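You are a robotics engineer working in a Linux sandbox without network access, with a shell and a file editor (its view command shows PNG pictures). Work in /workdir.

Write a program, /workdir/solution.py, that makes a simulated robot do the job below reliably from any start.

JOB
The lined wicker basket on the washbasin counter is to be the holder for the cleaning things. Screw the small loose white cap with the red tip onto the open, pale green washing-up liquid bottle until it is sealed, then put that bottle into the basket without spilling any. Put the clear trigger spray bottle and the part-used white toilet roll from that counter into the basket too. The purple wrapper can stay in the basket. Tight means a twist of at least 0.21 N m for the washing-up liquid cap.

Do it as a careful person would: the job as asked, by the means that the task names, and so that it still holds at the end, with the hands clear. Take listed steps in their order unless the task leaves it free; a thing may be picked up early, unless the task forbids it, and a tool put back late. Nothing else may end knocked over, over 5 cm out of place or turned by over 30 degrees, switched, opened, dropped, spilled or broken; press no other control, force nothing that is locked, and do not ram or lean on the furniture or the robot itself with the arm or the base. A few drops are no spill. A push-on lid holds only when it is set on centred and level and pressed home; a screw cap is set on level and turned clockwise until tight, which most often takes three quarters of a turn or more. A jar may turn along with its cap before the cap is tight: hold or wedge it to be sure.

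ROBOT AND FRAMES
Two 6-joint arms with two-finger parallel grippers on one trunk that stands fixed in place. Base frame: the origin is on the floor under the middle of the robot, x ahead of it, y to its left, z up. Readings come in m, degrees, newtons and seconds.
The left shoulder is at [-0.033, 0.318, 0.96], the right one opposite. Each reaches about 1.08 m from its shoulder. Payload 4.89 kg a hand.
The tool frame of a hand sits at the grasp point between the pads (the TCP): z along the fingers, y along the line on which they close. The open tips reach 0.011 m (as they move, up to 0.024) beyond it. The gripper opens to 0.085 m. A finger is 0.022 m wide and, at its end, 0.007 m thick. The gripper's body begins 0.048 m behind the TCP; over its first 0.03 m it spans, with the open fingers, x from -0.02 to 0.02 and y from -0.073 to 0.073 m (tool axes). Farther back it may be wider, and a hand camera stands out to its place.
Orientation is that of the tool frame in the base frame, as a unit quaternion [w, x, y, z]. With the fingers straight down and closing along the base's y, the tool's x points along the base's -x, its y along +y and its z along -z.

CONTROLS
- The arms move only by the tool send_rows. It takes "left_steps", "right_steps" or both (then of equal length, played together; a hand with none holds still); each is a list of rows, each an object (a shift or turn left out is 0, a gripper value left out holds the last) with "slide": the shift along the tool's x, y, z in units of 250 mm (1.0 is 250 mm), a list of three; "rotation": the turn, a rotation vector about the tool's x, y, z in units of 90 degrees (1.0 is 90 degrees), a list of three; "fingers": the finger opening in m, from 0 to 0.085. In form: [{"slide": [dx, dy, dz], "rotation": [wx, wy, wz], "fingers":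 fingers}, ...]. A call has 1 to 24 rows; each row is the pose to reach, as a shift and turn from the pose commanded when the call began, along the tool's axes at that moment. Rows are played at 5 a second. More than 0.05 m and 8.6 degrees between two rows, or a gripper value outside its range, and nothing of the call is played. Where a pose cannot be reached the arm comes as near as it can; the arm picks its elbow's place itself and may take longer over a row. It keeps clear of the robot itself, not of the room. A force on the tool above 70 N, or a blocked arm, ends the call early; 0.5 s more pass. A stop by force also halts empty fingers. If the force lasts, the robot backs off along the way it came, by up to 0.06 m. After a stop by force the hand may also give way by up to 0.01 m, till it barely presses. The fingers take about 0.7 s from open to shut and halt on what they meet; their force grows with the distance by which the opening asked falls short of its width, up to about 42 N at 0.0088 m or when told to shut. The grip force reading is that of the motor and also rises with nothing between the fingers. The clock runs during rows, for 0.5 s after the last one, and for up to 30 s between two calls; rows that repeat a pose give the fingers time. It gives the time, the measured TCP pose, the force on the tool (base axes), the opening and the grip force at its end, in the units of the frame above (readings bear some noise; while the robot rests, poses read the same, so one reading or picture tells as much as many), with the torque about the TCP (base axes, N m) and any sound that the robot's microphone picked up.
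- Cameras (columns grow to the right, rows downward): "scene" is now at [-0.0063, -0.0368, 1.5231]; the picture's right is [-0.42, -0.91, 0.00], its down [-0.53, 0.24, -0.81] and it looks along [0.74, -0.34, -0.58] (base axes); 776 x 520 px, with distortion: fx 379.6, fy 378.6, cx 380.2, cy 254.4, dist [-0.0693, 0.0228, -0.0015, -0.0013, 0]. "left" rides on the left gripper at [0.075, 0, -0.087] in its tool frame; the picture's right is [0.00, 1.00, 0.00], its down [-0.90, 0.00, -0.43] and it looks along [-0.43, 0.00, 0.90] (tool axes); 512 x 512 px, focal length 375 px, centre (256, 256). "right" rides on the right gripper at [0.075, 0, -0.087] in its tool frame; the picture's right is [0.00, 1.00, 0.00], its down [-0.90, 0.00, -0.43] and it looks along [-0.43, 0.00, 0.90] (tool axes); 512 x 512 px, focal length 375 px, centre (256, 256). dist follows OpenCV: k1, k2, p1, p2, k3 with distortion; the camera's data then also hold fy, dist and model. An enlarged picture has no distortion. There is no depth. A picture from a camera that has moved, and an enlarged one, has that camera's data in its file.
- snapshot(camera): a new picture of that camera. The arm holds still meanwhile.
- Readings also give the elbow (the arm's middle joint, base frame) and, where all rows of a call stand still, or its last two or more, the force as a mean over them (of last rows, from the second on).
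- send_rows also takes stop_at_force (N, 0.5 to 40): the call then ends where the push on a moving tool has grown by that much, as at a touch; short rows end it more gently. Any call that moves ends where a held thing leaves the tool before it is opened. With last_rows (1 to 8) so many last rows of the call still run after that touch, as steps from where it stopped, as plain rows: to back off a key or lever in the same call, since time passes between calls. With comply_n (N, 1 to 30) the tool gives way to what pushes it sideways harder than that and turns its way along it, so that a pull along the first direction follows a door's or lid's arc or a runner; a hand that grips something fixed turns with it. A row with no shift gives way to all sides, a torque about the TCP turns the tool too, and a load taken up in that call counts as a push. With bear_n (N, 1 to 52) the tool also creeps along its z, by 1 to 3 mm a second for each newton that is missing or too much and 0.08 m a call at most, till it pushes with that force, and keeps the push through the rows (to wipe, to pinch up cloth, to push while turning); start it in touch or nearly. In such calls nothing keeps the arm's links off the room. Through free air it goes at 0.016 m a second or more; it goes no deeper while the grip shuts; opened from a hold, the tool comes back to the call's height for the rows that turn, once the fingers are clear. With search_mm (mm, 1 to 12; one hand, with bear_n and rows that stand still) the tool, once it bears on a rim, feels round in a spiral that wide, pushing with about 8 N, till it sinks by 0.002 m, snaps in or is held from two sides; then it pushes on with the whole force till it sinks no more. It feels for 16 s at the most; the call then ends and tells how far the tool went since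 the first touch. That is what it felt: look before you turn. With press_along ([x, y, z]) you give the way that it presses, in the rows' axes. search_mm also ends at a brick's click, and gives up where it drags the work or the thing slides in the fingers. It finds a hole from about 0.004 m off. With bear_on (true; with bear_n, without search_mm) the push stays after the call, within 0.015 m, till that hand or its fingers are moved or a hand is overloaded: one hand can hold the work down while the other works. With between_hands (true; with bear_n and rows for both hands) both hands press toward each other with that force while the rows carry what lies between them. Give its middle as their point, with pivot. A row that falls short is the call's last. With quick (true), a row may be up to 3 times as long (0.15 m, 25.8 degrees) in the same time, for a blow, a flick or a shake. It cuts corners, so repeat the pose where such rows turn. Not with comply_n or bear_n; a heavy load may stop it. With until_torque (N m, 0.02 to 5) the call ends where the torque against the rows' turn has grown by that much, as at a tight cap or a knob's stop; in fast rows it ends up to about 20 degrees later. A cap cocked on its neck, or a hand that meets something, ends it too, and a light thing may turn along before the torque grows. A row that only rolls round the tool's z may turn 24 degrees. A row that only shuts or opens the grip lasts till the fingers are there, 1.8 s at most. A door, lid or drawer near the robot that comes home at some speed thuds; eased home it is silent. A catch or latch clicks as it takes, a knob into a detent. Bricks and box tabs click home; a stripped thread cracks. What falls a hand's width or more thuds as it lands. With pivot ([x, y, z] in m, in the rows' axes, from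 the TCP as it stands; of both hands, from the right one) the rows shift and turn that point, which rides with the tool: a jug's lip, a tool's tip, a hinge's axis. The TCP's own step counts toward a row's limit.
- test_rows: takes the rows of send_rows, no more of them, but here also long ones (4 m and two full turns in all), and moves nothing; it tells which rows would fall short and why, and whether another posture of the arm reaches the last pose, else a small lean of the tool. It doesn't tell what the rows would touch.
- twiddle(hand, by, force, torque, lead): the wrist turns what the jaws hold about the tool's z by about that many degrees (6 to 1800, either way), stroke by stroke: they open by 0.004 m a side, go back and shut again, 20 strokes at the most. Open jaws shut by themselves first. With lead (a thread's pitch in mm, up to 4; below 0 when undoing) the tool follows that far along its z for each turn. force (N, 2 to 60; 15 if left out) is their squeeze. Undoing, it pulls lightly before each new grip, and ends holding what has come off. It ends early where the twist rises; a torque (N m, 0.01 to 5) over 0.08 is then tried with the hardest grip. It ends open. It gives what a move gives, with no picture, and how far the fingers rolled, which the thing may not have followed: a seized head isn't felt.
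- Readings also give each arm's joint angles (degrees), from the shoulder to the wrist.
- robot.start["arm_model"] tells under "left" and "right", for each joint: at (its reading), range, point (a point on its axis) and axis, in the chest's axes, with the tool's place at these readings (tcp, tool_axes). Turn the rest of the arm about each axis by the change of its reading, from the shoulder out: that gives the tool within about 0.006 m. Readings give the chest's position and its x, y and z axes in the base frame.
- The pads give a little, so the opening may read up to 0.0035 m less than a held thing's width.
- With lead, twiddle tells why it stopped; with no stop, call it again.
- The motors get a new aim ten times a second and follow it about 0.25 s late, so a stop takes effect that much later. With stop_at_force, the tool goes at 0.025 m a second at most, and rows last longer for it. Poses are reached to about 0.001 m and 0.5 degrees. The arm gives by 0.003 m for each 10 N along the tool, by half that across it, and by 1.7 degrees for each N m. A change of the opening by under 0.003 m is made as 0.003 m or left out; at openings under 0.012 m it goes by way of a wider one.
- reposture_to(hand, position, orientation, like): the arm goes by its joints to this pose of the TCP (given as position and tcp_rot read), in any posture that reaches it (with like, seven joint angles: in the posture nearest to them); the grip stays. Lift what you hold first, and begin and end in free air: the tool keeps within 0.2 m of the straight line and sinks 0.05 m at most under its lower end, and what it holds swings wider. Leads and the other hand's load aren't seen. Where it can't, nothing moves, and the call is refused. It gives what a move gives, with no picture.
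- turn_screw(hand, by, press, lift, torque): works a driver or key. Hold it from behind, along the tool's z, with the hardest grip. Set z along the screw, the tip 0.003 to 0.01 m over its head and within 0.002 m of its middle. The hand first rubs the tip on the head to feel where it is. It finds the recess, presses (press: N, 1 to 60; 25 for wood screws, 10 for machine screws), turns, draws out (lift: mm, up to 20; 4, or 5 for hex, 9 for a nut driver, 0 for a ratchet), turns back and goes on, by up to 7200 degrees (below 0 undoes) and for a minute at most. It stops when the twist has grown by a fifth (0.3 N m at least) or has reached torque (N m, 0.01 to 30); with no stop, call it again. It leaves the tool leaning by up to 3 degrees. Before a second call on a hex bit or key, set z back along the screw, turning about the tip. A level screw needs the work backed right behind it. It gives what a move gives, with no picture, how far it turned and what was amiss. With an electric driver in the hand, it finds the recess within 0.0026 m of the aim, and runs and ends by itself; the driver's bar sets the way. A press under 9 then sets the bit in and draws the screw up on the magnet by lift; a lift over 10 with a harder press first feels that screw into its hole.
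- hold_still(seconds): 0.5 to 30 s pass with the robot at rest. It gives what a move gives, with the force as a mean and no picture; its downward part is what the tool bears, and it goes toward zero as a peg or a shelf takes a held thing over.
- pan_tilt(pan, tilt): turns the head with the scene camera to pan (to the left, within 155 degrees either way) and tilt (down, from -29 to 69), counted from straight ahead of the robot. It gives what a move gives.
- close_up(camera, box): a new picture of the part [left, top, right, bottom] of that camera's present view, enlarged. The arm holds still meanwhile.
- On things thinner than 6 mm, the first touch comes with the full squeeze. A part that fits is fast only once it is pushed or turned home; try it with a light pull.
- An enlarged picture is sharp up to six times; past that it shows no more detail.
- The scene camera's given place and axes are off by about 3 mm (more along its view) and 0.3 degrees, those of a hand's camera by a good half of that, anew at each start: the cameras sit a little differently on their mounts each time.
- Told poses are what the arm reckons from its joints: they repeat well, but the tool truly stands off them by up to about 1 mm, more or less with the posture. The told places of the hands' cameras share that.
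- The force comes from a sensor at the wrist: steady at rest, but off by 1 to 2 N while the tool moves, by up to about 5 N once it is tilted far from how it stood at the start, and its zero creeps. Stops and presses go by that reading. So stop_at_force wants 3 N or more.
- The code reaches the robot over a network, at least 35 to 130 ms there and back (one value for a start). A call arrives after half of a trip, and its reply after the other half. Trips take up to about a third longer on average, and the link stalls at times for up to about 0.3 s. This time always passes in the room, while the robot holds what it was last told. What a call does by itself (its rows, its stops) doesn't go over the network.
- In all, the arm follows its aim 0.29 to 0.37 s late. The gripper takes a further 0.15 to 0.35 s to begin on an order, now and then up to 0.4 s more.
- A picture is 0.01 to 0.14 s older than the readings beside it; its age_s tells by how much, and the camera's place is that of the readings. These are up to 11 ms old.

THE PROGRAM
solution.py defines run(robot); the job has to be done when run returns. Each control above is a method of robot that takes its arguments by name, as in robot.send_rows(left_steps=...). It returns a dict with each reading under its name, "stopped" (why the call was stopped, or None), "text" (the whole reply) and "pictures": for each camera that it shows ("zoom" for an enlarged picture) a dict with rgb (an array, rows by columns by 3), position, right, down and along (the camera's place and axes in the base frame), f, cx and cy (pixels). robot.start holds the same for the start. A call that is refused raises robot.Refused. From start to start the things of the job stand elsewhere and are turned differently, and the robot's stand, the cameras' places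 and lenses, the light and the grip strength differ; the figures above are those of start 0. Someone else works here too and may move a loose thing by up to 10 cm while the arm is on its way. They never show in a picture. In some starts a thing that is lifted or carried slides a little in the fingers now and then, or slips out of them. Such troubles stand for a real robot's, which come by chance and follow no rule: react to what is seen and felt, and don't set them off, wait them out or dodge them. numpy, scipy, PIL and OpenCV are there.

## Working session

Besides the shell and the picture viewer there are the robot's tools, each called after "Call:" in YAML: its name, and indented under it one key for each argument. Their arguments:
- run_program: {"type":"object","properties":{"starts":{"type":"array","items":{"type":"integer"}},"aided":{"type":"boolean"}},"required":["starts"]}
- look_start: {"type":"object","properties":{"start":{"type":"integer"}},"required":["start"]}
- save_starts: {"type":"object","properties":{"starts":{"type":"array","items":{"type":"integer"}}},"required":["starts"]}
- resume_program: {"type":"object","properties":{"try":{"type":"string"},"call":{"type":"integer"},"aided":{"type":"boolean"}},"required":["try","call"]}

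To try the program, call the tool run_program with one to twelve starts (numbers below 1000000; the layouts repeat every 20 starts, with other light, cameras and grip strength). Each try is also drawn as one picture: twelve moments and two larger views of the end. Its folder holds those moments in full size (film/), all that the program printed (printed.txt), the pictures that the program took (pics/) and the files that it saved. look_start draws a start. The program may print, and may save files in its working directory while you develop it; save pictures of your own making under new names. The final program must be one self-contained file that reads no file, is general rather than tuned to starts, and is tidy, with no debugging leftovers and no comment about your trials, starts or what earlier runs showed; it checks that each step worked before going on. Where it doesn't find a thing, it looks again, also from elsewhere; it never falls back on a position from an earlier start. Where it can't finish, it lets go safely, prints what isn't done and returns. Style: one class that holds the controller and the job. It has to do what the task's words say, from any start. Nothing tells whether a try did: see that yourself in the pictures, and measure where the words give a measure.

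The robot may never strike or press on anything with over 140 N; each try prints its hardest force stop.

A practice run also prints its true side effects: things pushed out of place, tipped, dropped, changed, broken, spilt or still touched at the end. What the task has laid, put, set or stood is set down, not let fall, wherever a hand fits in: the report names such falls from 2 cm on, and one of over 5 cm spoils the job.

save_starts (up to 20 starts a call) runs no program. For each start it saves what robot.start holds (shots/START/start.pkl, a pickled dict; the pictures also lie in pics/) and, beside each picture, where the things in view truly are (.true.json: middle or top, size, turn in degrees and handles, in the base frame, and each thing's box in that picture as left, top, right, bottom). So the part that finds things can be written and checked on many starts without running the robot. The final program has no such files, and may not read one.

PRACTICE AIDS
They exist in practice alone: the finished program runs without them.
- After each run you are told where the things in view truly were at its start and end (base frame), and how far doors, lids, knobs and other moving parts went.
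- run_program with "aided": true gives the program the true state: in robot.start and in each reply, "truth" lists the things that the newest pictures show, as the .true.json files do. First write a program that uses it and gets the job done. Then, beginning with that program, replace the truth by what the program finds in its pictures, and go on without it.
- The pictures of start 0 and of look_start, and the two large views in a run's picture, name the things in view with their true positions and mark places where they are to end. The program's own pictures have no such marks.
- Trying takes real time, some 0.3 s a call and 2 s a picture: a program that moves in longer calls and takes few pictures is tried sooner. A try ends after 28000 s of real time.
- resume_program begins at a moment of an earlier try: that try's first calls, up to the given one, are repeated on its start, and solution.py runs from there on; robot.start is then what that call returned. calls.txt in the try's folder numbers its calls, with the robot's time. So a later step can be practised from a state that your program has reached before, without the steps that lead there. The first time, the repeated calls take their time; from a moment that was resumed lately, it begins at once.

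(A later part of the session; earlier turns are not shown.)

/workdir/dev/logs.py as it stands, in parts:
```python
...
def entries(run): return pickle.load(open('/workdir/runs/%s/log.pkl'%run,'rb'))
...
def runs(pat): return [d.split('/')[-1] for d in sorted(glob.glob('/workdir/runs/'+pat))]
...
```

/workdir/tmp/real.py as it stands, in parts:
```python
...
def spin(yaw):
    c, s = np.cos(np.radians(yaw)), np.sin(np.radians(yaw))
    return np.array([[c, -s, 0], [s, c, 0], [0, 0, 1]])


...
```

Call:
resume_program:
  try: "027_start324"
  call: 35
  aided: true

```text
start 324: the program ran to its end; ended at 65 s after 7 calls; force stops 0; side effects: dish soap/cap is still touched; picture: runs/029_start324/film.png
truly, at the start (base frame, m): washing-up liquid bottle middle [0.792, -0.35, 0.944], turned 15.0 degrees; lined wicker basket middle [0.664, -0.183, 0.948], turned -180.0 degrees; glass cleaner spray middle [0.758, -0.443, 0.978], turned -166.0 degrees; part-used toilet roll middle [0.648, -0.411, 0.896], turned -180.0 degrees; dark teal towel middle [0.494, 0.343, 1.288], its own corners [[0.611, 0.316, 0.894], [0.387, 0.372, 0.885], [0.362, 0.341, 1.284], [0.593, 0.292, 1.274]], 7% lying open; heater cord middle [0.304, -0.848, 1.34]
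truly, at the end (base frame, m): washing-up liquid bottle middle [0.792, -0.35, 0.944], turned 15.0 degrees; lined wicker basket middle [0.664, -0.183, 0.948], turned -180.0 degrees; glass cleaner spray middle [0.758, -0.443, 0.978], turned -166.0 degrees; part-used toilet roll middle [0.648, -0.411, 0.896], turned -180.0 degrees; washing-up liquid cap middle [0.789, -0.352, 1.076], turned -156.0 degrees; red spray trigger middle [0.796, -0.433, 1.068], turned to -0.0 degrees (shut 0.0, open 22.0); purple toilet roll pack middle [0.664, -0.19, 0.923]; dark teal towel middle [0.494, 0.343, 1.288], its own corners [[0.611, 0.316, 0.894], [0.387, 0.372, 0.885], [0.362, 0.341, 1.284], [0.593, 0.292, 1.274]], 7% lying open
truly, parts that move: blue tap lever turns from 0 (shut) to 90 (open) degrees: 0 at the start, 0 to 0 on the way, 0 at the end; hot tap knob turns from 0 (shut) to 90 (open) degrees: 0 at the start, 0 to 0 on the way, 0 at the end; hand soap pump slides from 0 (shut) to 12 (open) mm: -0 at the start, -0 to -0 on the way, -0 at the end; red spray trigger turns from 0 (shut) to 22 (open) degrees: -0 at the start, -0 to -0 on the way, -0 at the end
 [ 0.7901 -0.3521  1.0601 49.902   0.1594] [-0.5, 0.3, 0.8] [-0.06, -0.04, 0.02] 0.0244 stopped in row 8 (right hand): the force
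[('bottle', [0.792, -0.35, 0.944], 0), ('id cap', [0.79, -0.353, 1.06], 1)]
up [ 0.7899 -0.3517  1.0629 50.4144 -0.0061] [0.1, 0.3, -0.4] [-0.03, 0.0, 0.01] 0.0244 
up [ 0.7899 -0.3517  1.0661 50.3107  0.0063] [0.1, -0.1, -0.1] [0.01, 0.01, 0.01] 0.0244 
up [ 0.7899 -0.3516  1.0697 50.3107 -0.0063] [-0.5, 0.3, -0.2] [-0.06, -0.1, -0.02] 0.0244 
up [ 0.7897 -0.3518  1.072  50.3107  0.0063] [0.2, -0.1, -0.5] [0.01, 0.0, 0.01] 0.0244 
up [ 0.7897 -0.3518  1.0759 50.3107 -0.0063] [0.0, 0.0, -0.5] [0.0, -0.03, 0.01] 0.0244 
[('bottle', [0.792, -0.35, 0.944], 0), ('id cap', [0.789, -0.352, 1.076], 1)]
```

Call:
resume_program:
  try: "027_start334"
  call: 41
  aided: true

```text
start 334: the program ran to its end; ended at 78 s after 7 calls; force stops 0; side effects: none; picture: runs/030_start334/film.png
truly, at the start (base frame, m): washing-up liquid bottle middle [0.864, -0.325, 0.944], turned -85.0 degrees; lined wicker basket middle [0.707, -0.226, 0.948], turned 180.0 degrees; glass cleaner spray middle [0.734, -0.402, 0.978], turned -65.0 degrees; part-used toilet roll middle [0.615, -0.385, 0.896], turned -116.0 degrees; dark teal towel middle [0.494, 0.342, 1.288], its own corners [[0.612, 0.316, 0.894], [0.388, 0.371, 0.885], [0.362, 0.341, 1.284], [0.593, 0.292, 1.274]], 7% lying open
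truly, at the end (base frame, m): washing-up liquid bottle middle [0.866, -0.323, 0.944], turned -44.0 degrees; lined wicker basket middle [0.707, -0.226, 0.948], turned 180.0 degrees; glass cleaner spray middle [0.734, -0.402, 0.978], turned -65.0 degrees; part-used toilet roll middle [0.615, -0.385, 0.896], turned -116.0 degrees; red spray trigger middle [0.718, -0.366, 1.068], turned to -0.0 degrees (shut 0.0, open 22.0); purple toilet roll pack middle [0.707, -0.229, 0.928]; washing-up liquid cap middle [0.62, -0.48, 0.867], turned 180.0 degrees; dark teal towel middle [0.494, 0.342, 1.288], its own corners [[0.612, 0.316, 0.894], [0.388, 0.371, 0.885], [0.362, 0.341, 1.284], [0.593, 0.292, 1.274]], 7% lying open; blue tap lever middle [0.849, -0.704, 1.248], turned to 0.0 degrees (shut 0.0, open 90.0)
truly, parts that move: red spray trigger turns from 0 (shut) to 22 (open) degrees: -0 at the start, -0 to -0 on the way, -0 at the end; hand soap pump slides from 0 (shut) to 12 (open) mm: -0 at the start, -0 to -0 on the way, -0 at the end; blue tap lever turns from 0 (shut) to 90 (open) degrees: 0 at the start, 0 to 0 on the way, 0 at the end
 [  0.8575  -0.3149   1.0538 -19.9963  19.8818] [0.6, -0.6, 0.1] [0.07, 0.08, 0.04] 0.0144 
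[('bottle', [0.867, -0.321, 0.944], 1), ('id cap', [0.62, -0.48, 0.867], 0)]
up [  0.8575  -0.3148   1.057  -19.9963  19.8818] [0.6, -1.5, -0.9] [0.19, 0.04, 0.07] 0.0144 
up [  0.8574  -0.3149   1.06   -19.9963  19.8818] [0.4, -0.5, -0.5] [0.07, 0.03, 0.02] 0.0144 
up [  0.8574  -0.3149   1.0634 -19.9963  19.8818] [0.2, -0.3, -0.6] [0.03, -0.02, 0.04] 0.0144 
up [  0.8575  -0.3148   1.0663 -19.9963  19.8818] [0.7, -0.1, -0.3] [0.03, 0.05, 0.01] 0.0144 
up [  0.8576  -0.3148   1.0701 -19.9963  19.8818] [0.5, -0.5, -0.6] [0.1, 0.01, 0.04] 0.0144 
[('bottle', [0.866, -0.323, 0.944], 0), ('id cap', [0.62, -0.48, 0.867], 0)]
```

```bash
cd /workdir; cat > tmp/h.py <<'E'
import sys,re; sys.path.insert(0,'dev')
from logs import *
np.set_printoptions(precision=4,suppress=True,linewidth=200)
for r in runs('02[367]*'):
    for l in entries(r):
        if l['tag']=='confirm:bottle' and l['held']:
            c=[t for t in l['truth'] if 'liquid cap' in t['name']]
            if c: c=c[0]; print(r,'grasp z %.4f'%l['held'][1][2],'cap-tcp mm',(1000*(np.array(c['centre'])-l['pose'][:3])@S.spin(l['pose'][3])).round(1),c['tilt'],c.get('foot_top_z'),'%.4f'%l['pose'][2])
ims=[cv2.imread(sorted(glob.glob('runs/%s/pics/*right.png'%r))[i]) for r,i in (('028_start321',-2),('029_start324',-2),('030_start334',-2))]
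cv2.imwrite('tmp/h.png',np.hstack([cv2.resize(i[200:480,120:392],None,fx=2,fy=2,interpolation=cv2.INTER_CUBIC) for i in ims]))
E
python tmp/h.py
```

```text
023_start300 grasp z 0.8745 cap-tcp mm [ 1.8  0.1 -7.1] 0 [1.095, 1.134] 1.1221
023_start301 grasp z 0.8743 cap-tcp mm [ 1.   0.2 -6.5] 0 [1.095, 1.134] 1.1215
023_start307 grasp z 0.8755 cap-tcp mm [ -0.   -0.1 -13.1] 1 [1.09, 1.129] 1.1231
023_start309 grasp z 0.8744 cap-tcp mm [ 2.2  0.2 -6.6] 0 [1.096, 1.135] 1.1226
026_start321 grasp z 0.8750 cap-tcp mm [  2.5  -0.  -14.4] 0 [1.088, 1.127] 1.1224
026_start322 grasp z 0.8752 cap-tcp mm [ 1.9  0.8 -7.2] 0 [1.095, 1.135] 1.1222
026_start323 grasp z 0.8743 cap-tcp mm [-0.3  0.9 -6.4] 1 [1.095, 1.135] 1.1214
026_start324 grasp z 0.8741 cap-tcp mm [-0.3  0.3 -2.5] 0 [1.098, 1.137] 1.1205
026_start325 grasp z 0.8746 cap-tcp mm [ 0.3  0.2 -7.2] 0 [1.095, 1.135] 1.1222
026_start326 grasp z 0.8738 cap-tcp mm [ 1.7  0.4 -6.2] 1 [1.096, 1.135] 1.1212
026_start328 grasp z 0.8750 cap-tcp mm [ 0.1 -0.4 -7.4] 0 [1.096, 1.135] 1.1224
026_start330 grasp z 0.8742 cap-tcp mm [-2.3  0.5 -6.6] 0 [1.095, 1.134] 1.1216
026_start331 grasp z 0.8735 cap-tcp mm [-1.1 -0.  -5.9] 0 [1.094, 1.133] 1.1199
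026_start337 grasp z 0.8740 cap-tcp mm [ 1.1  0.6 -5.8] 0 [1.096, 1.135] 1.1218
026_start339 grasp z 0.8744 cap-tcp mm [ 1.7  0.5 -6.5] 1 [1.096, 1.136] 1.1225
027_start321 grasp z 0.8741 cap-tcp mm [ 0.4  0.  -2.7] 1 [1.099, 1.138] 1.1217
027_start324 grasp z 0.8744 cap-tcp mm [-0.6  0.4 -4.3] 0 [1.099, 1.138] 1.1223
```

View /workdir/tmp/h.png

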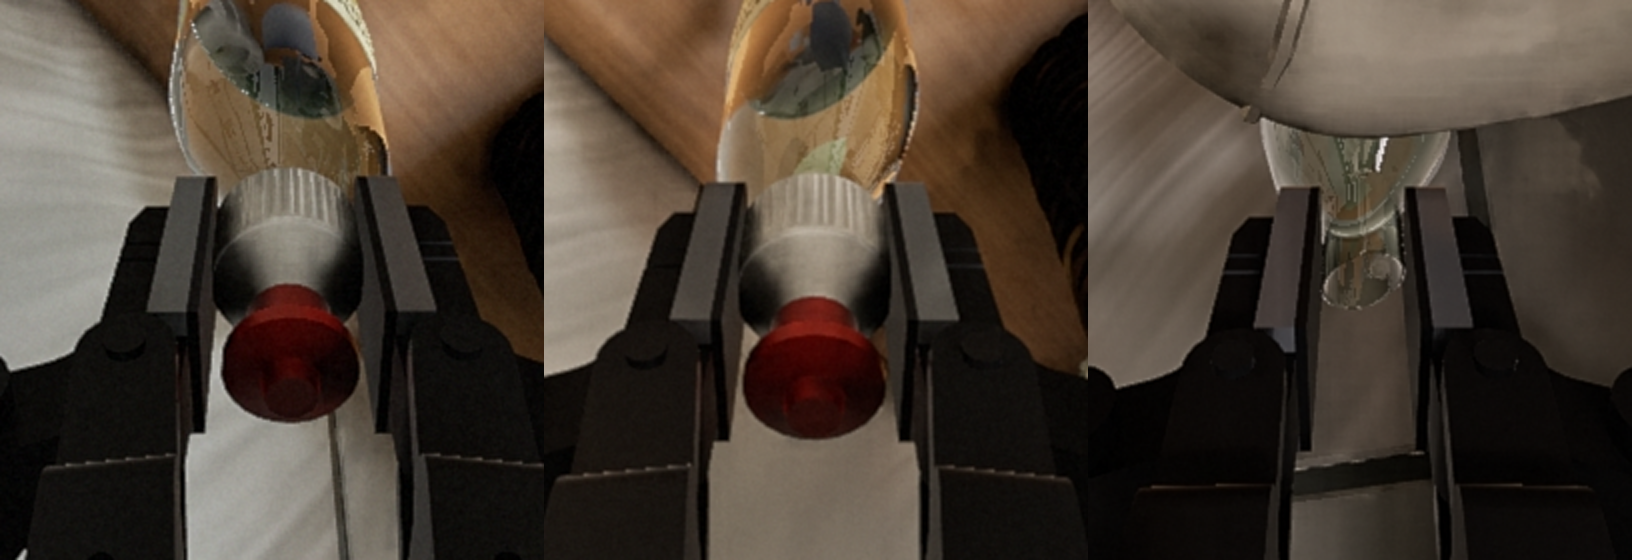

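```bash
cd /workdir && wc -l src/* && cat dev/build.sh && cat src/a_head*
```

```text
  166 src/a2_vision.py
  228 src/a_head.py
   83 src/b_motion.py
  200 src/c_plan.py
   22 src/d_aided.py
   69 src/d_see.py
  251 src/e_job.py
  103 src/z_dev.py
 1122 total
#!/bin/sh
# build.sh oracle|dev|real [out]
cd /workdir
O=${2:-solution.py}
cat src/a_head.py src/a2_vision.py src/b_motion.py src/c_plan.py src/d_see.py src/e_job.py > $O
case $1 in
 oracle) cat src/z_dev.py >> $O; echo "ORACLE = True" >> $O;;
 dev) cat src/z_dev.py >> $O; echo "ORACLE = False" >> $O;;
 real) grep -v '# DEV$' $O > $O.t; mv $O.t $O;;
esac
"""Seals the washing-up liquid bottle and stows it, the spray bottle and the toilet roll in the basket.

The right hand does the work and its camera does the seeing.  A pose of that hand is
(x, y, z, heading, lean): the fingers lean from straight down toward the heading, in degrees.
The place of an upright thing is (x, y, z of its foot, yaw).
"""
import functools
import itertools

import cv2
import numpy as np
from scipy.sparse.csgraph import shortest_path
from scipy.spatial import cKDTree
from scipy.spatial.transform import Rotation

# The built-in furniture, as boxes (x from, x to, y from, y to, z from, z to).
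COUNTER = 0.848
FURNITURE = np.array([
    (0.572, 1.2, -1.2, 0.0, 0.0, 0.828),        # cabinet; finger tips may come down to its top
    (0.897, 1.2, -1.2, 0.6, 0.0, 2.5),          # back wall
    (0.560, 1.2, -0.078, 0.6, 0.0, 2.5),        # left wall and door frame
    (0.250, 1.2, -1.2, -0.80, 0.0, 2.5),        # right wall and pull cord
    (0.730, 1.2, -1.2, -0.508, 0.0, 0.912),     # basin
    (0.680, 1.2, -1.2, -0.520, 0.0, 0.912),
    (0.640, 1.2, -1.2, -0.545, 0.0, 0.912),
    (0.585, 1.2, -1.2, -0.590, 0.0, 0.912),
    (0.710, 1.2, -1.2, -0.640, 0.0, 1.30),      # taps
    (0.697, 1.2, -1.2, 0.0, 1.587, 2.5),        # wall rack and its brackets
    (0.800, 1.2, -1.2, 0.0, 1.560, 2.5),
    (0.100, 0.42, -0.03, 0.6, 1.0, 1.7),        # the parked left hand
])

# Each thing is a list of parts; a part is a squareness (2 is an ellipse) and a stack of
# rings (height, centre along x, half length, half width), in the thing's own axes.
SHAPES = {
    "cap": [
        (2, [(0, 0, .0126, .0126), (.0155, 0, .0126, .0126), (.024, 0, .0065, .0065), (.031, 0, .0065, .0065)]),
        (2, [(.032, 0, .0095, .0095), (.035, 0, .0095, .0095), (.039, 0, .0035, .0035), (.039, 0, 0, 0)]),
    ],
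    "bottle": [
        (2, [(0, 0, .034, .0215), (.08, 0, .035, .0225), (.152, 0, .029, .019), (.167, 0, .023, .016),
             (.179, 0, .0097, .0097), (.1925, 0, .0097, .0097)]),
    ],
    "spray": [
        (2.4, [(0, .007, .04, .023), (.018, .008, .044, .0275), (.097, .008, .045, .027), (.127, .013, .038, .024),
               (.148, .016, .028, .02), (.167, .012, .02, .016), (.198, .004, .014, .014)]),
        (2, [(.199, .004, .0155, .016), (.209, .004, .016, .016), (.239, .001, .025, .011)]),
        (2.6, [(.239, -.005, .034, .01), (.242, -.004, .042, .0145), (.25, -.005, .041, .0145),
               (.259, -.012, .03, .011), (.262, -.021, .012, .007), (.262, -.021, 0, 0)]),
        (4, [(.241, -.047, .005, .008), (.255, -.047, .005, .008), (.258, -.046, .003, .003),
             (.264, -.034, .007, .003)]),
        (2, [(.204, -.046, .002, .004), (.22, -.036, .005, .006), (.236, -.031, .007, .005)]),
    ],
    "roll": [
        (2, [(0, 0, .034, .034), (.097, 0, .034, .034), (.097, 0, .0215, .0215)]),
    ],
    "basket": [
        (8, [(0, 0, .105, .081), (.161, 0, .118, .094), (.162, 0, .119, .098), (.195, 0, .122, .097),
             (.203, 0, .112, .093), (.191, 0, .103, .079), (.011, 0, .093, .071)]),
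    ],
}
NECK_TOP = 0.1925       # of the open bottle, above its foot
CAP_SET = 0.182         # foot of the cap when it is set on the neck
CAP_HOME = 0.1795       # and when it is screwed home
BASKET_FLOOR = 0.011
OVER_RIM = 0.215        # lift from the basket's floor that clears its rim
SHAPES["capped bottle"] = SHAPES["bottle"] + [
    (squareness, [(z + CAP_HOME, x, a, b) for z, x, a, b in rings]) for squareness, rings in SHAPES["cap"]]

# How each shape is held: the point between the pads (along x, height), how far the finger
# tips go past it, the thing's width there and the opening for getting round it.
HOLDS = {
    "cap": (0, .009, .007, .025, .045),
    "bottle": (0, .1875, .005, .0194, .036),
    "capped bottle": (0, CAP_HOME + .009, .007, .025, .04),
    "spray": (.004, .248, .012, .029, .05),
    "roll": (0, .091, .006, .068, .082),
}
SQUEEZE = {"cap": .025, "bottle": .005, "capped bottle": .025, "spray": .029, "roll": .009}

# Where each thing goes in the basket (along it, across it, height) and how it may be turned there.
# The bottles stand side by side at the far end, which leaves the near end open for the hand with the roll.
BERTHS = {
    "bottle": ((.047, .038, .011), (0, 180, -10, 10, 170, 190)),
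    "spray": ((.04, -.034, .011), (180, 8)),
    "roll": ((-.049, 0, .018), (0,)),
}

STOWAGE = ("bottle", "spray", "roll")

ARM_BASE = np.array([0.06, -0.42, 0.96])
CAMERA = np.array([0.075, 0.0, -0.087])     # in the tool frame
CAMERA_TILT = 25.46                         # between its view and the fingers
UP = np.array([0.0, 0.0, 1.0, 0.0, 0.0])

PARKED = np.array([0.3, 0.07, 1.15, 0, 0])  # pose of the left hand while it waits
MEETING = np.array([0.59, -0.36, 1.12, -45])    # place where the left hand holds the bottle for the last twist
DETOURS = list(itertools.product((0.52, 0.63, 0.74), (-0.5, -0.39, -0.28)))

AMPLE, SNUG, TIGHT = 0.025, 0.01, 0.002     # room that is plenty, wanted on the way, needed at a grasp
STAND_OFF = 0.05                            # from here the hand comes straight onto a thing
LIFT = 0.02                                 # first lift of a thing, to feel that it comes along
SKIM = 0.005                                # height at which a thing is slid over the counter
REGRIP = 0.034                              # opening between two strokes on the cap
RELEASE = 0.009                             # how much wider than a thing the fingers open to leave it
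TWIST = 0.32                                # N m; the cap is tight from 0.21 on


def wrap(angle, period=360):
    return (angle + period / 2) % period - period / 2


def spin(yaw):
    c, s = np.cos(np.radians(yaw)), np.sin(np.radians(yaw))
    return np.array([[c, -s, 0], [s, c, 0], [0, 0, 1]])


def tool_axes(poses):
    """The rotation matrices of one pose or of many."""
    heading, lean = np.radians(poses[..., 3]), np.radians(poses[..., 4])
    y = np.stack([-np.sin(heading), np.cos(heading), 0 * heading], -1)
    z = np.stack([np.sin(lean) * np.cos(heading), np.sin(lean) * np.sin(heading), -np.cos(lean)], -1)
    return np.stack([np.cross(y, z), y, z], -1)


def backed(poses, distance):
    """Poses drawn back along the fingers."""
    poses = np.array(poses, float)
    poses[..., :3] -= distance * tool_axes(poses)[..., 2]
    return poses


def between(start, end, step, turn):
    """Poses from start to end, both included, at most step metres and turn degrees apart."""
    change = end - start
    count = max(np.linalg.norm(change[:3]) / step, np.linalg.norm(change[3:]) / turn, 1)
    return np.linspace(start, end, int(np.ceil(count)) + 1)


def outline(part, around):
    """The rings of a part as points, indexed by ring, then by the way round it."""
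    squareness, rings = part
    angle = np.linspace(0, 2 * np.pi, around, endpoint=False)
    c, s = np.cos(angle), np.sin(angle)
    scale = (np.abs(c) ** squareness + np.abs(s) ** squareness) ** (-1 / squareness)
    return np.array([np.stack([x + a * c * scale, b * s * scale, z + 0 * c], -1) for z, x, a, b in rings])


@functools.lru_cache(None)
def skin(shape, spacing):
    """Points all over the surface of a shape."""
    points = []
    for part in SHAPES[shape]:
        rings = outline(part, max(8, int(7 * max(ring[2] for ring in part[1]) / spacing)))
        for low, high in zip(rings, rings[1:]):
            count = int(np.linalg.norm(high - low, axis=1).max() / spacing) + 1
            points.append(np.linspace(low, high, count, endpoint=False).reshape(-1, 3))
        points.append(rings[-1])
    return np.vstack(points)


def finger_reach(opening):
    """How far the finger tips stand out past the TCP."""
    return np.sqrt(0.0572 ** 2 - (0.0371 - (0.085 - opening) / 2) ** 2) - 0.0325


def hold_pose(shape, place, heading, lean):
    """The pose in which the hand holds a shape that stands at a place."""
    along, height, past, width, _ = HOLDS[shape]
    return backed(np.r_[place[:3] + spin(place[3]) @ (along, 0, height), heading, lean], finger_reach(width) - past)


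def carried(place, grasp, places):
    """The poses that bring a thing, taken in its place at a grasp, to other places."""
    offset = (grasp[:3] - place[:3]) @ spin(place[3])
    return np.array([np.r_[new[:3] + spin(new[3]) @ offset, wrap(grasp[3] + new[3] - place[3]), grasp[4]]
                     for new in places])


def merit(poses, room):
    """Room counts until there is enough of it; then the plainer pose is the better."""
    return room.clip(None, 0.015) - 3e-5 * np.abs(poses[:, 4]) - 1e-5 * np.abs(poses[:, 3])


def hand_balls(opening):
    """The gripper and its camera as balls (x, y, z, radius) in the tool frame."""
    tip, half = finger_reach(opening), opening / 2
    swing = np.radians(46 * (0.085 - opening) / 0.085 - 7)
    knuckle = (half + .0257, tip - .051)
    joint = (.0306 + .0317 * np.cos(swing), .0317 * np.sin(swing) - .0836)
    links = [((half + .0035, tip - .0035), (half + .0035, tip - .034), .0035, (-.0075, 0, .0075)),
             ((half + .008, tip - .03), knuckle, .007, (-.0065, .0065)),
             (knuckle, joint, .007, (-.0065, .0065)),
             (joint, (.0306, -.0836), .008, (-.0065, .0065)),
             ((half + .008, tip - .048), (.0127, -.0775), .007, (-.013, .013))]
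    balls = [(x, side * y, z, radius) for start, end, radius, rows in links
             for y, z in np.linspace(start, end, 5) for x in rows for side in (-1, 1)]
    balls += [(.025 * np.cos(a), .025 * np.sin(a), -.094, .013) for a in np.arange(8) * np.pi / 4]
    balls += [(0, 0, -.068, .02)] + [(0, 0, z, .04) for z in np.linspace(-.125, -.25, 6)]
    balls += [(-.042, y, z, .013) for y in (-.004, .004) for z in (-.086, -.113)]
    balls += [(.082 + x, y, z - .096, .009) for x in (-.009, .009) for y in (-.007, .007) for z in (-.013, .013)]
    balls += [(x, 0, -.115, .01) for x in (.045, .06)]
    return np.array(balls)


def arm_balls(poses):
    """The wrist and forearm as balls for each pose, and whether the arm can take that pose."""
    axes = tool_axes(poses)
    along = axes[:, :, 2]
    wrist = poses[:, :3] - 0.242 * along - ARM_BASE
    pan = np.arctan2(wrist[:, 1], wrist[:, 0]) - np.arcsin(0.134 / np.hypot(*wrist[:, :2].T).clip(0.14))
    out = np.stack([np.cos(pan), np.sin(pan), 0 * pan], -1)
    side = np.cross((0, 0, 1), out)
    link = np.cross(along, side)
    link /= np.linalg.norm(link, axis=1, keepdims=True)
    knee = wrist - 0.1 * link
    radial, height = (knee * out).sum(1), knee[:, 2]
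    span = np.hypot(radial, height)
    rise = np.arctan2(height, radial) + np.arccos(((span ** 2 + 0.425 ** 2 - 0.392 ** 2) / (0.85 * span)).clip(-1, 1))
    elbow = 0.425 * (np.cos(rise)[:, None] * out + np.outer(np.sin(rise), (0, 0, 1))) + 0.007 * side
    fore = knee - 0.127 * side
    centres = np.concatenate([[wrist - 0.02 * along], np.linspace(wrist, knee, 4), np.linspace(knee, fore, 4)[1:],
                              np.linspace(fore, elbow, 10)]).swapaxes(0, 1) + ARM_BASE
    radii = np.r_[np.full(8, 0.046), np.full(10, 0.054)]
    able = (span < 0.806) & (span > 0.25) & (np.abs(poses[:, 3]) < 180) & (-(link * axes[:, :, 0]).sum(1) > -0.97)
    return centres, radii, able
```

```bash
cd /workdir && cat src/e_job*
```

```text
    # ------------------------------------------------------------------ handling

    def take(self, name, grasp):
        """Takes hold of a thing where it stands."""
        width, opening = HOLDS[self.shape(name)][3:]
        self.grip(opening)
        self.travel(backed(grasp, STAND_OFF))
        grasp = grasp + self.confirm(name)
        self.move(backed(grasp, STAND_OFF - 0.005))
        if self.feel(grasp, 5):
            self.move(backed(grasp, STAND_OFF))
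            raise RuntimeError(f"the fingers met something on their way onto the {name}")
        if not self.grip(width - SQUEEZE[self.shape(name)]) or self.state["right_grip_width"] > width + 0.005:
            self.grip(opening)
            self.move(backed(grasp, STAND_OFF))
            raise RuntimeError(f"the fingers missed the {name}")
        self.held, self.trail = (name, self.pose()), []
        print("  took", name, self.state["time"], self.state["right_grip_width"], self.state["right_grasp_force"], self.state["right_ft_force"])  # DEV

    def check_held(self):
        if not self.gripping():
            raise RuntimeError(f"the {self.held[0]} has slipped out of the fingers")

    def let_go(self):
        """Opens the fingers and notes where the thing that they held has been left."""
        name, grasp = self.held
        pose, place = self.pose(), self.places[name]
        place[:2] = pose[:2] + (spin(pose[3] - grasp[3]) @ (place[:3] - grasp[:3]))[:2]
        place[3] += pose[3] - grasp[3]
        self.grip(HOLDS[self.shape(name)][3] + RELEASE)
        self.held = None

    def set_down(self):
        """Lowers what the hand holds until it stands, and leaves it there."""
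        name, grasp = self.held
        if self.gripping():
            self.feel(self.pose() + (grasp[2] - 0.004 - self.pose()[2]) * UP, 3, 0.002)
        self.let_go()
        self.grip(HOLDS[self.shape(name)][4])
        self.move(backed(self.pose(), STAND_OFF))

    def put_back(self):
        """Carries what the hand holds back the way it came."""
        while self.trail and self.gripping():
            self.move(self.trail.pop(), 0.018)
        self.set_down()

    def slide(self, name, grasp, way):
        """Moves a thing just above the counter along a way."""
        self.take(name, grasp)
        for corner in way + (self.held[1] - grasp):
            self.move(corner, 0.008)
            self.check_held()
        self.set_down()

    def make_room(self, name, ready):
        """Slides a thing to where ready() holds; or else first one that is in the way of that."""
        def plans(least):
            yield self.rearrangement(name, ready, least)
            for other in ("spray", "roll", "bottle"):
                if other != name and not self.stowed(other):
                    place = self.places.pop(other)
                    in_the_way = opens_up(least + 0.002)
                    self.places[other] = place
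                    if in_the_way:
                        yield self.rearrangement(other, lambda: spares_cap() and opens_up(least + 0.002), least)

        def opens_up(least):
            return ready() or self.rearrangement(name, ready, least)

        def spares_cap():
            return self.capped or name == "cap" or self.cap_grasp() is not None

        plan = next(filter(None, itertools.chain(plans(0.006), plans(0.0025))), None)
        if plan is None:
            raise RuntimeError(f"the hand has no room at the {name}")
        self.slide(*plan)

    # ------------------------------------------------------------------ the job

    def set_cap_on(self, heading):
        """Takes the cap and lowers it onto the neck, trying round about while it lands on the rim."""
        self.take("cap", self.cap_grasp())
        self.move(self.pose() + 0.03 * UP)
        height = self.held[1][2] - COUNTER
        over = np.r_[self.places["bottle"][:2], COUNTER + height + NECK_TOP, heading, 0]
        self.travel(over + 0.055 * UP)
        self.check_held()
        over += self.confirm("bottle")
        self.move(over + 0.005 * UP)
        for tap in range(80):
            aim = over + 0.00075 * np.sqrt(tap) * np.r_[spin(137.5 * tap)[:, 0], 0, 0]
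            self.play([self.pose() + 0.003 * UP, aim + 0.003 * UP] if tap else [aim + 0.003 * UP])
            if not self.feel(aim - (NECK_TOP - CAP_SET + 0.005) * UP, 3, 0.002):
                break
            self.check_held()
            if self.pose()[2] < over[2] - 0.004:
                print("  taps", tap + 1, (self.pose() - over)[:3].round(4), self.pose())  # DEV
                self.places["bottle"][:2] = self.pose()[:2]
                del self.places["cap"]
                self.capped, self.held = True, None
                return
        self.move(self.pose() + 0.03 * UP)
        raise RuntimeError("the cap did not go onto the neck")

    def bear(self, press, turns=(0, 0, 0), **options):
        """Presses on the cap and turns it clockwise through the given angles; tells what stopped that."""
        pose = self.pose()
        return self.play([np.r_[pose[:3], pose[3] - turn, 0] for turn in turns], bear_n=press, **options)

    def screw_down(self, first, last):
        """Turns the cap in strokes between two headings until it begins to bite or the bottle to walk.
        The press on the cap keeps the bottle from turning along."""
        start = self.places["bottle"].copy()
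        for turned in range(0, 480, first - last):
            self.grip(REGRIP)
            foot = max(CAP_SET - 0.003 * turned / 360, CAP_HOME)
            self.move(hold_pose("cap", self.places["bottle"] + (0, 0, foot, 0), first, 0))
            on_cap = self.grip(0) and abs(self.state["right_grip_width"] - HOLDS["cap"][3]) < 0.004
            if not on_cap:
                break
            self.bear(16)
            bites = self.bear(16, np.arange(5, first - last + 1, 5), until_torque=0.09)
            print("  stroke", round(turned + first - self.pose()[3]), self.pose().round(4), bool(bites), self.state["right_grasp_force"])  # DEV
            self.bear(1, (0,) * 5)
            self.places["bottle"][:2] = self.pose()[:2]
            if bites or np.linalg.norm(self.places["bottle"] - start) > 0.006:
                break
        self.grip(HOLDS["capped bottle"][4])
        self.move(backed(self.pose(), STAND_OFF))
        if not on_cap:
            raise RuntimeError("the cap is not between the fingers")
        self.run_down = True

    def screw_on(self):
        if not self.capped and self.cap_grasp() is None:
            return self.make_room("cap", lambda: self.cap_grasp() is not None)
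        arc = self.screwing_arc()
        print("  arc", arc)  # DEV
        if arc is None:
            return self.make_room("bottle", lambda: self.screwing_arc(0.01))
        if not self.capped:
            self.set_cap_on(arc[0])
        else:
            self.grip(REGRIP)
            self.travel(hold_pose("cap", self.places["bottle"] + (0, 0, CAP_SET + STAND_OFF, 0), arc[0], 0))
            self.confirm("bottle")
        self.screw_down(*arc)

    def twists(self):
        """What each wrist feels about the upright through the meeting place."""
        return np.array([self.state[hand + "_moment"][2] + np.cross(self.tool(hand)[0] - MEETING[:3],
                         self.state[hand + "_ft_force"])[2] for hand in ("right", "left")])

    def twist_stroke(self, stroke, zero):
        """Turns the cap by small steps and takes it anew at the first; tells whether it got tight."""
        for pose in stroke[1:]:
            self.play([pose] * 2)
            twist = (self.twists() - zero) * (1, -1)
            print("   twist", twist.round(3), self.pose()[3].round(1), self.state["right_ft_force"], self.state["left_grip_width"])  # DEV
            tight = self.gripping() and twist.mean() > TWIST and twist.min() > 0.75 * TWIST
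            if tight:
                break
        self.grip(REGRIP)
        self.move(stroke[0])
        self.grip(0)
        print("  regrip", self.state["right_grip_width"], self.state["left_grip_width"], self.state["right_ft_force"], self.state["left_ft_force"])  # DEV
        return tight

    def tighten(self):
        """Gives the body of the bottle to the left hand and twists the cap tight with the right."""
        stroke, body = self.last_stroke(self.held[1]), np.r_[MEETING + (0, 0, 0.075, 0), 90]
        self.travel(stroke[0])
        self.check_held()
        self.move(backed(body, 0.1), hand="left")
        if self.feel(backed(body, 0.004), 5, hand="left"):
            raise RuntimeError("the left hand met something on its way round the bottle")
        zero = np.mean([self.call("hold_still", seconds=0.5) and self.twists() for _ in range(3)], 0)
        print("  zero", zero, self.state["right_ft_force"], self.state["left_ft_force"], self.pose(), self.pose("left"))  # DEV
        if not self.grip(0.041, "left"):
            self.run_down = False
            raise RuntimeError("the bottle has not come along with its cap")
        print("  left", self.state["left_grip_width"], self.state["left_grasp_force"], self.twists() - zero, self.state["right_ft_force"], self.state["left_ft_force"])  # DEV
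        self.sealed = any(self.twist_stroke(stroke, zero) for _ in range(10))
        self.park()
        if not self.sealed:
            raise RuntimeError("the cap does not get tight")

    def park(self):
        """Takes the left hand off the bottle, if it is there, and out of the way."""
        if self.pose("left")[4] > 80:
            self.grip(0.085, "left")
            self.move(backed(self.pose("left"), 0.1), hand="left")
        if np.linalg.norm(self.pose("left")[:3] - PARKED[:3]) > 0.01:
            self.move(PARKED, hand="left")

    def stow(self, name):
        grasp = self.stow_grasp(name)
        print("  grasp", name, grasp)  # DEV
        if grasp is None:
            return self.make_room(name, lambda: len(self.grasps(name, (10, 30))[0]) and self.stow_grasp(name) is not None)
        self.take(name, grasp)
        self.move(self.pose() + LIFT * UP, 0.008)
        print("  lifted", self.state["right_grip_width"], self.state["right_grasp_force"], self.state["right_ft_force"])  # DEV
        self.check_held()
        if not self.sealed:
            self.tighten()
        goal, room = self.delivery(name, self.held[1], self.berths(name), self.obstacles(name))
        print("  goal", round(room, 4), goal)  # DEV
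        if room < -0.002:
            raise RuntimeError(f"the hand has no room in the basket for the {name}")
        self.travel(goal + OVER_RIM * UP)
        self.check_held()
        self.feel(goal - (0 if name == "roll" else 0.012) * UP, 5)
        print("  down", self.pose() - goal, self.state["right_ft_force"], self.state["right_grip_width"])  # DEV
        if self.gripping() and self.pose()[2] > goal[2] + 0.018:
            self.move(goal + OVER_RIM * UP, 0.012)
            raise RuntimeError(f"the {name} was held up on its way into the basket")
        self.let_go()
        self.move(self.pose() + 0.06 * UP, 0.008)

    def undone(self):
        steps = [] if self.sealed else ["the cap is not screwed tight"]
        return steps + [f"the {name} is not in the basket" for name in STOWAGE if not self.stowed(name)]

    def run(self):
        troubles = 0
        for round_ in range(40):
            try:
                self.park()
                if self.held:
                    self.put_back()
                if troubles > 8 or round_ > 24:
                    break
                self.survey()
                if not self.undone():
                    break
                if not self.run_down:
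                    self.screw_on()
                else:
                    self.stow(next(name for name in STOWAGE if not (self.sealed and self.stowed(name))))
            except (RuntimeError, self.robot.Refused) as trouble:
                print("Trouble:", trouble)
                print("Trouble at", self.state["time"], self.pose().round(3))  # DEV
                troubles += 1
        print("Not done: " + "; ".join(self.undone()) if self.undone() else "Done.")


def run(robot):
    CleaningThings(robot).run()
```

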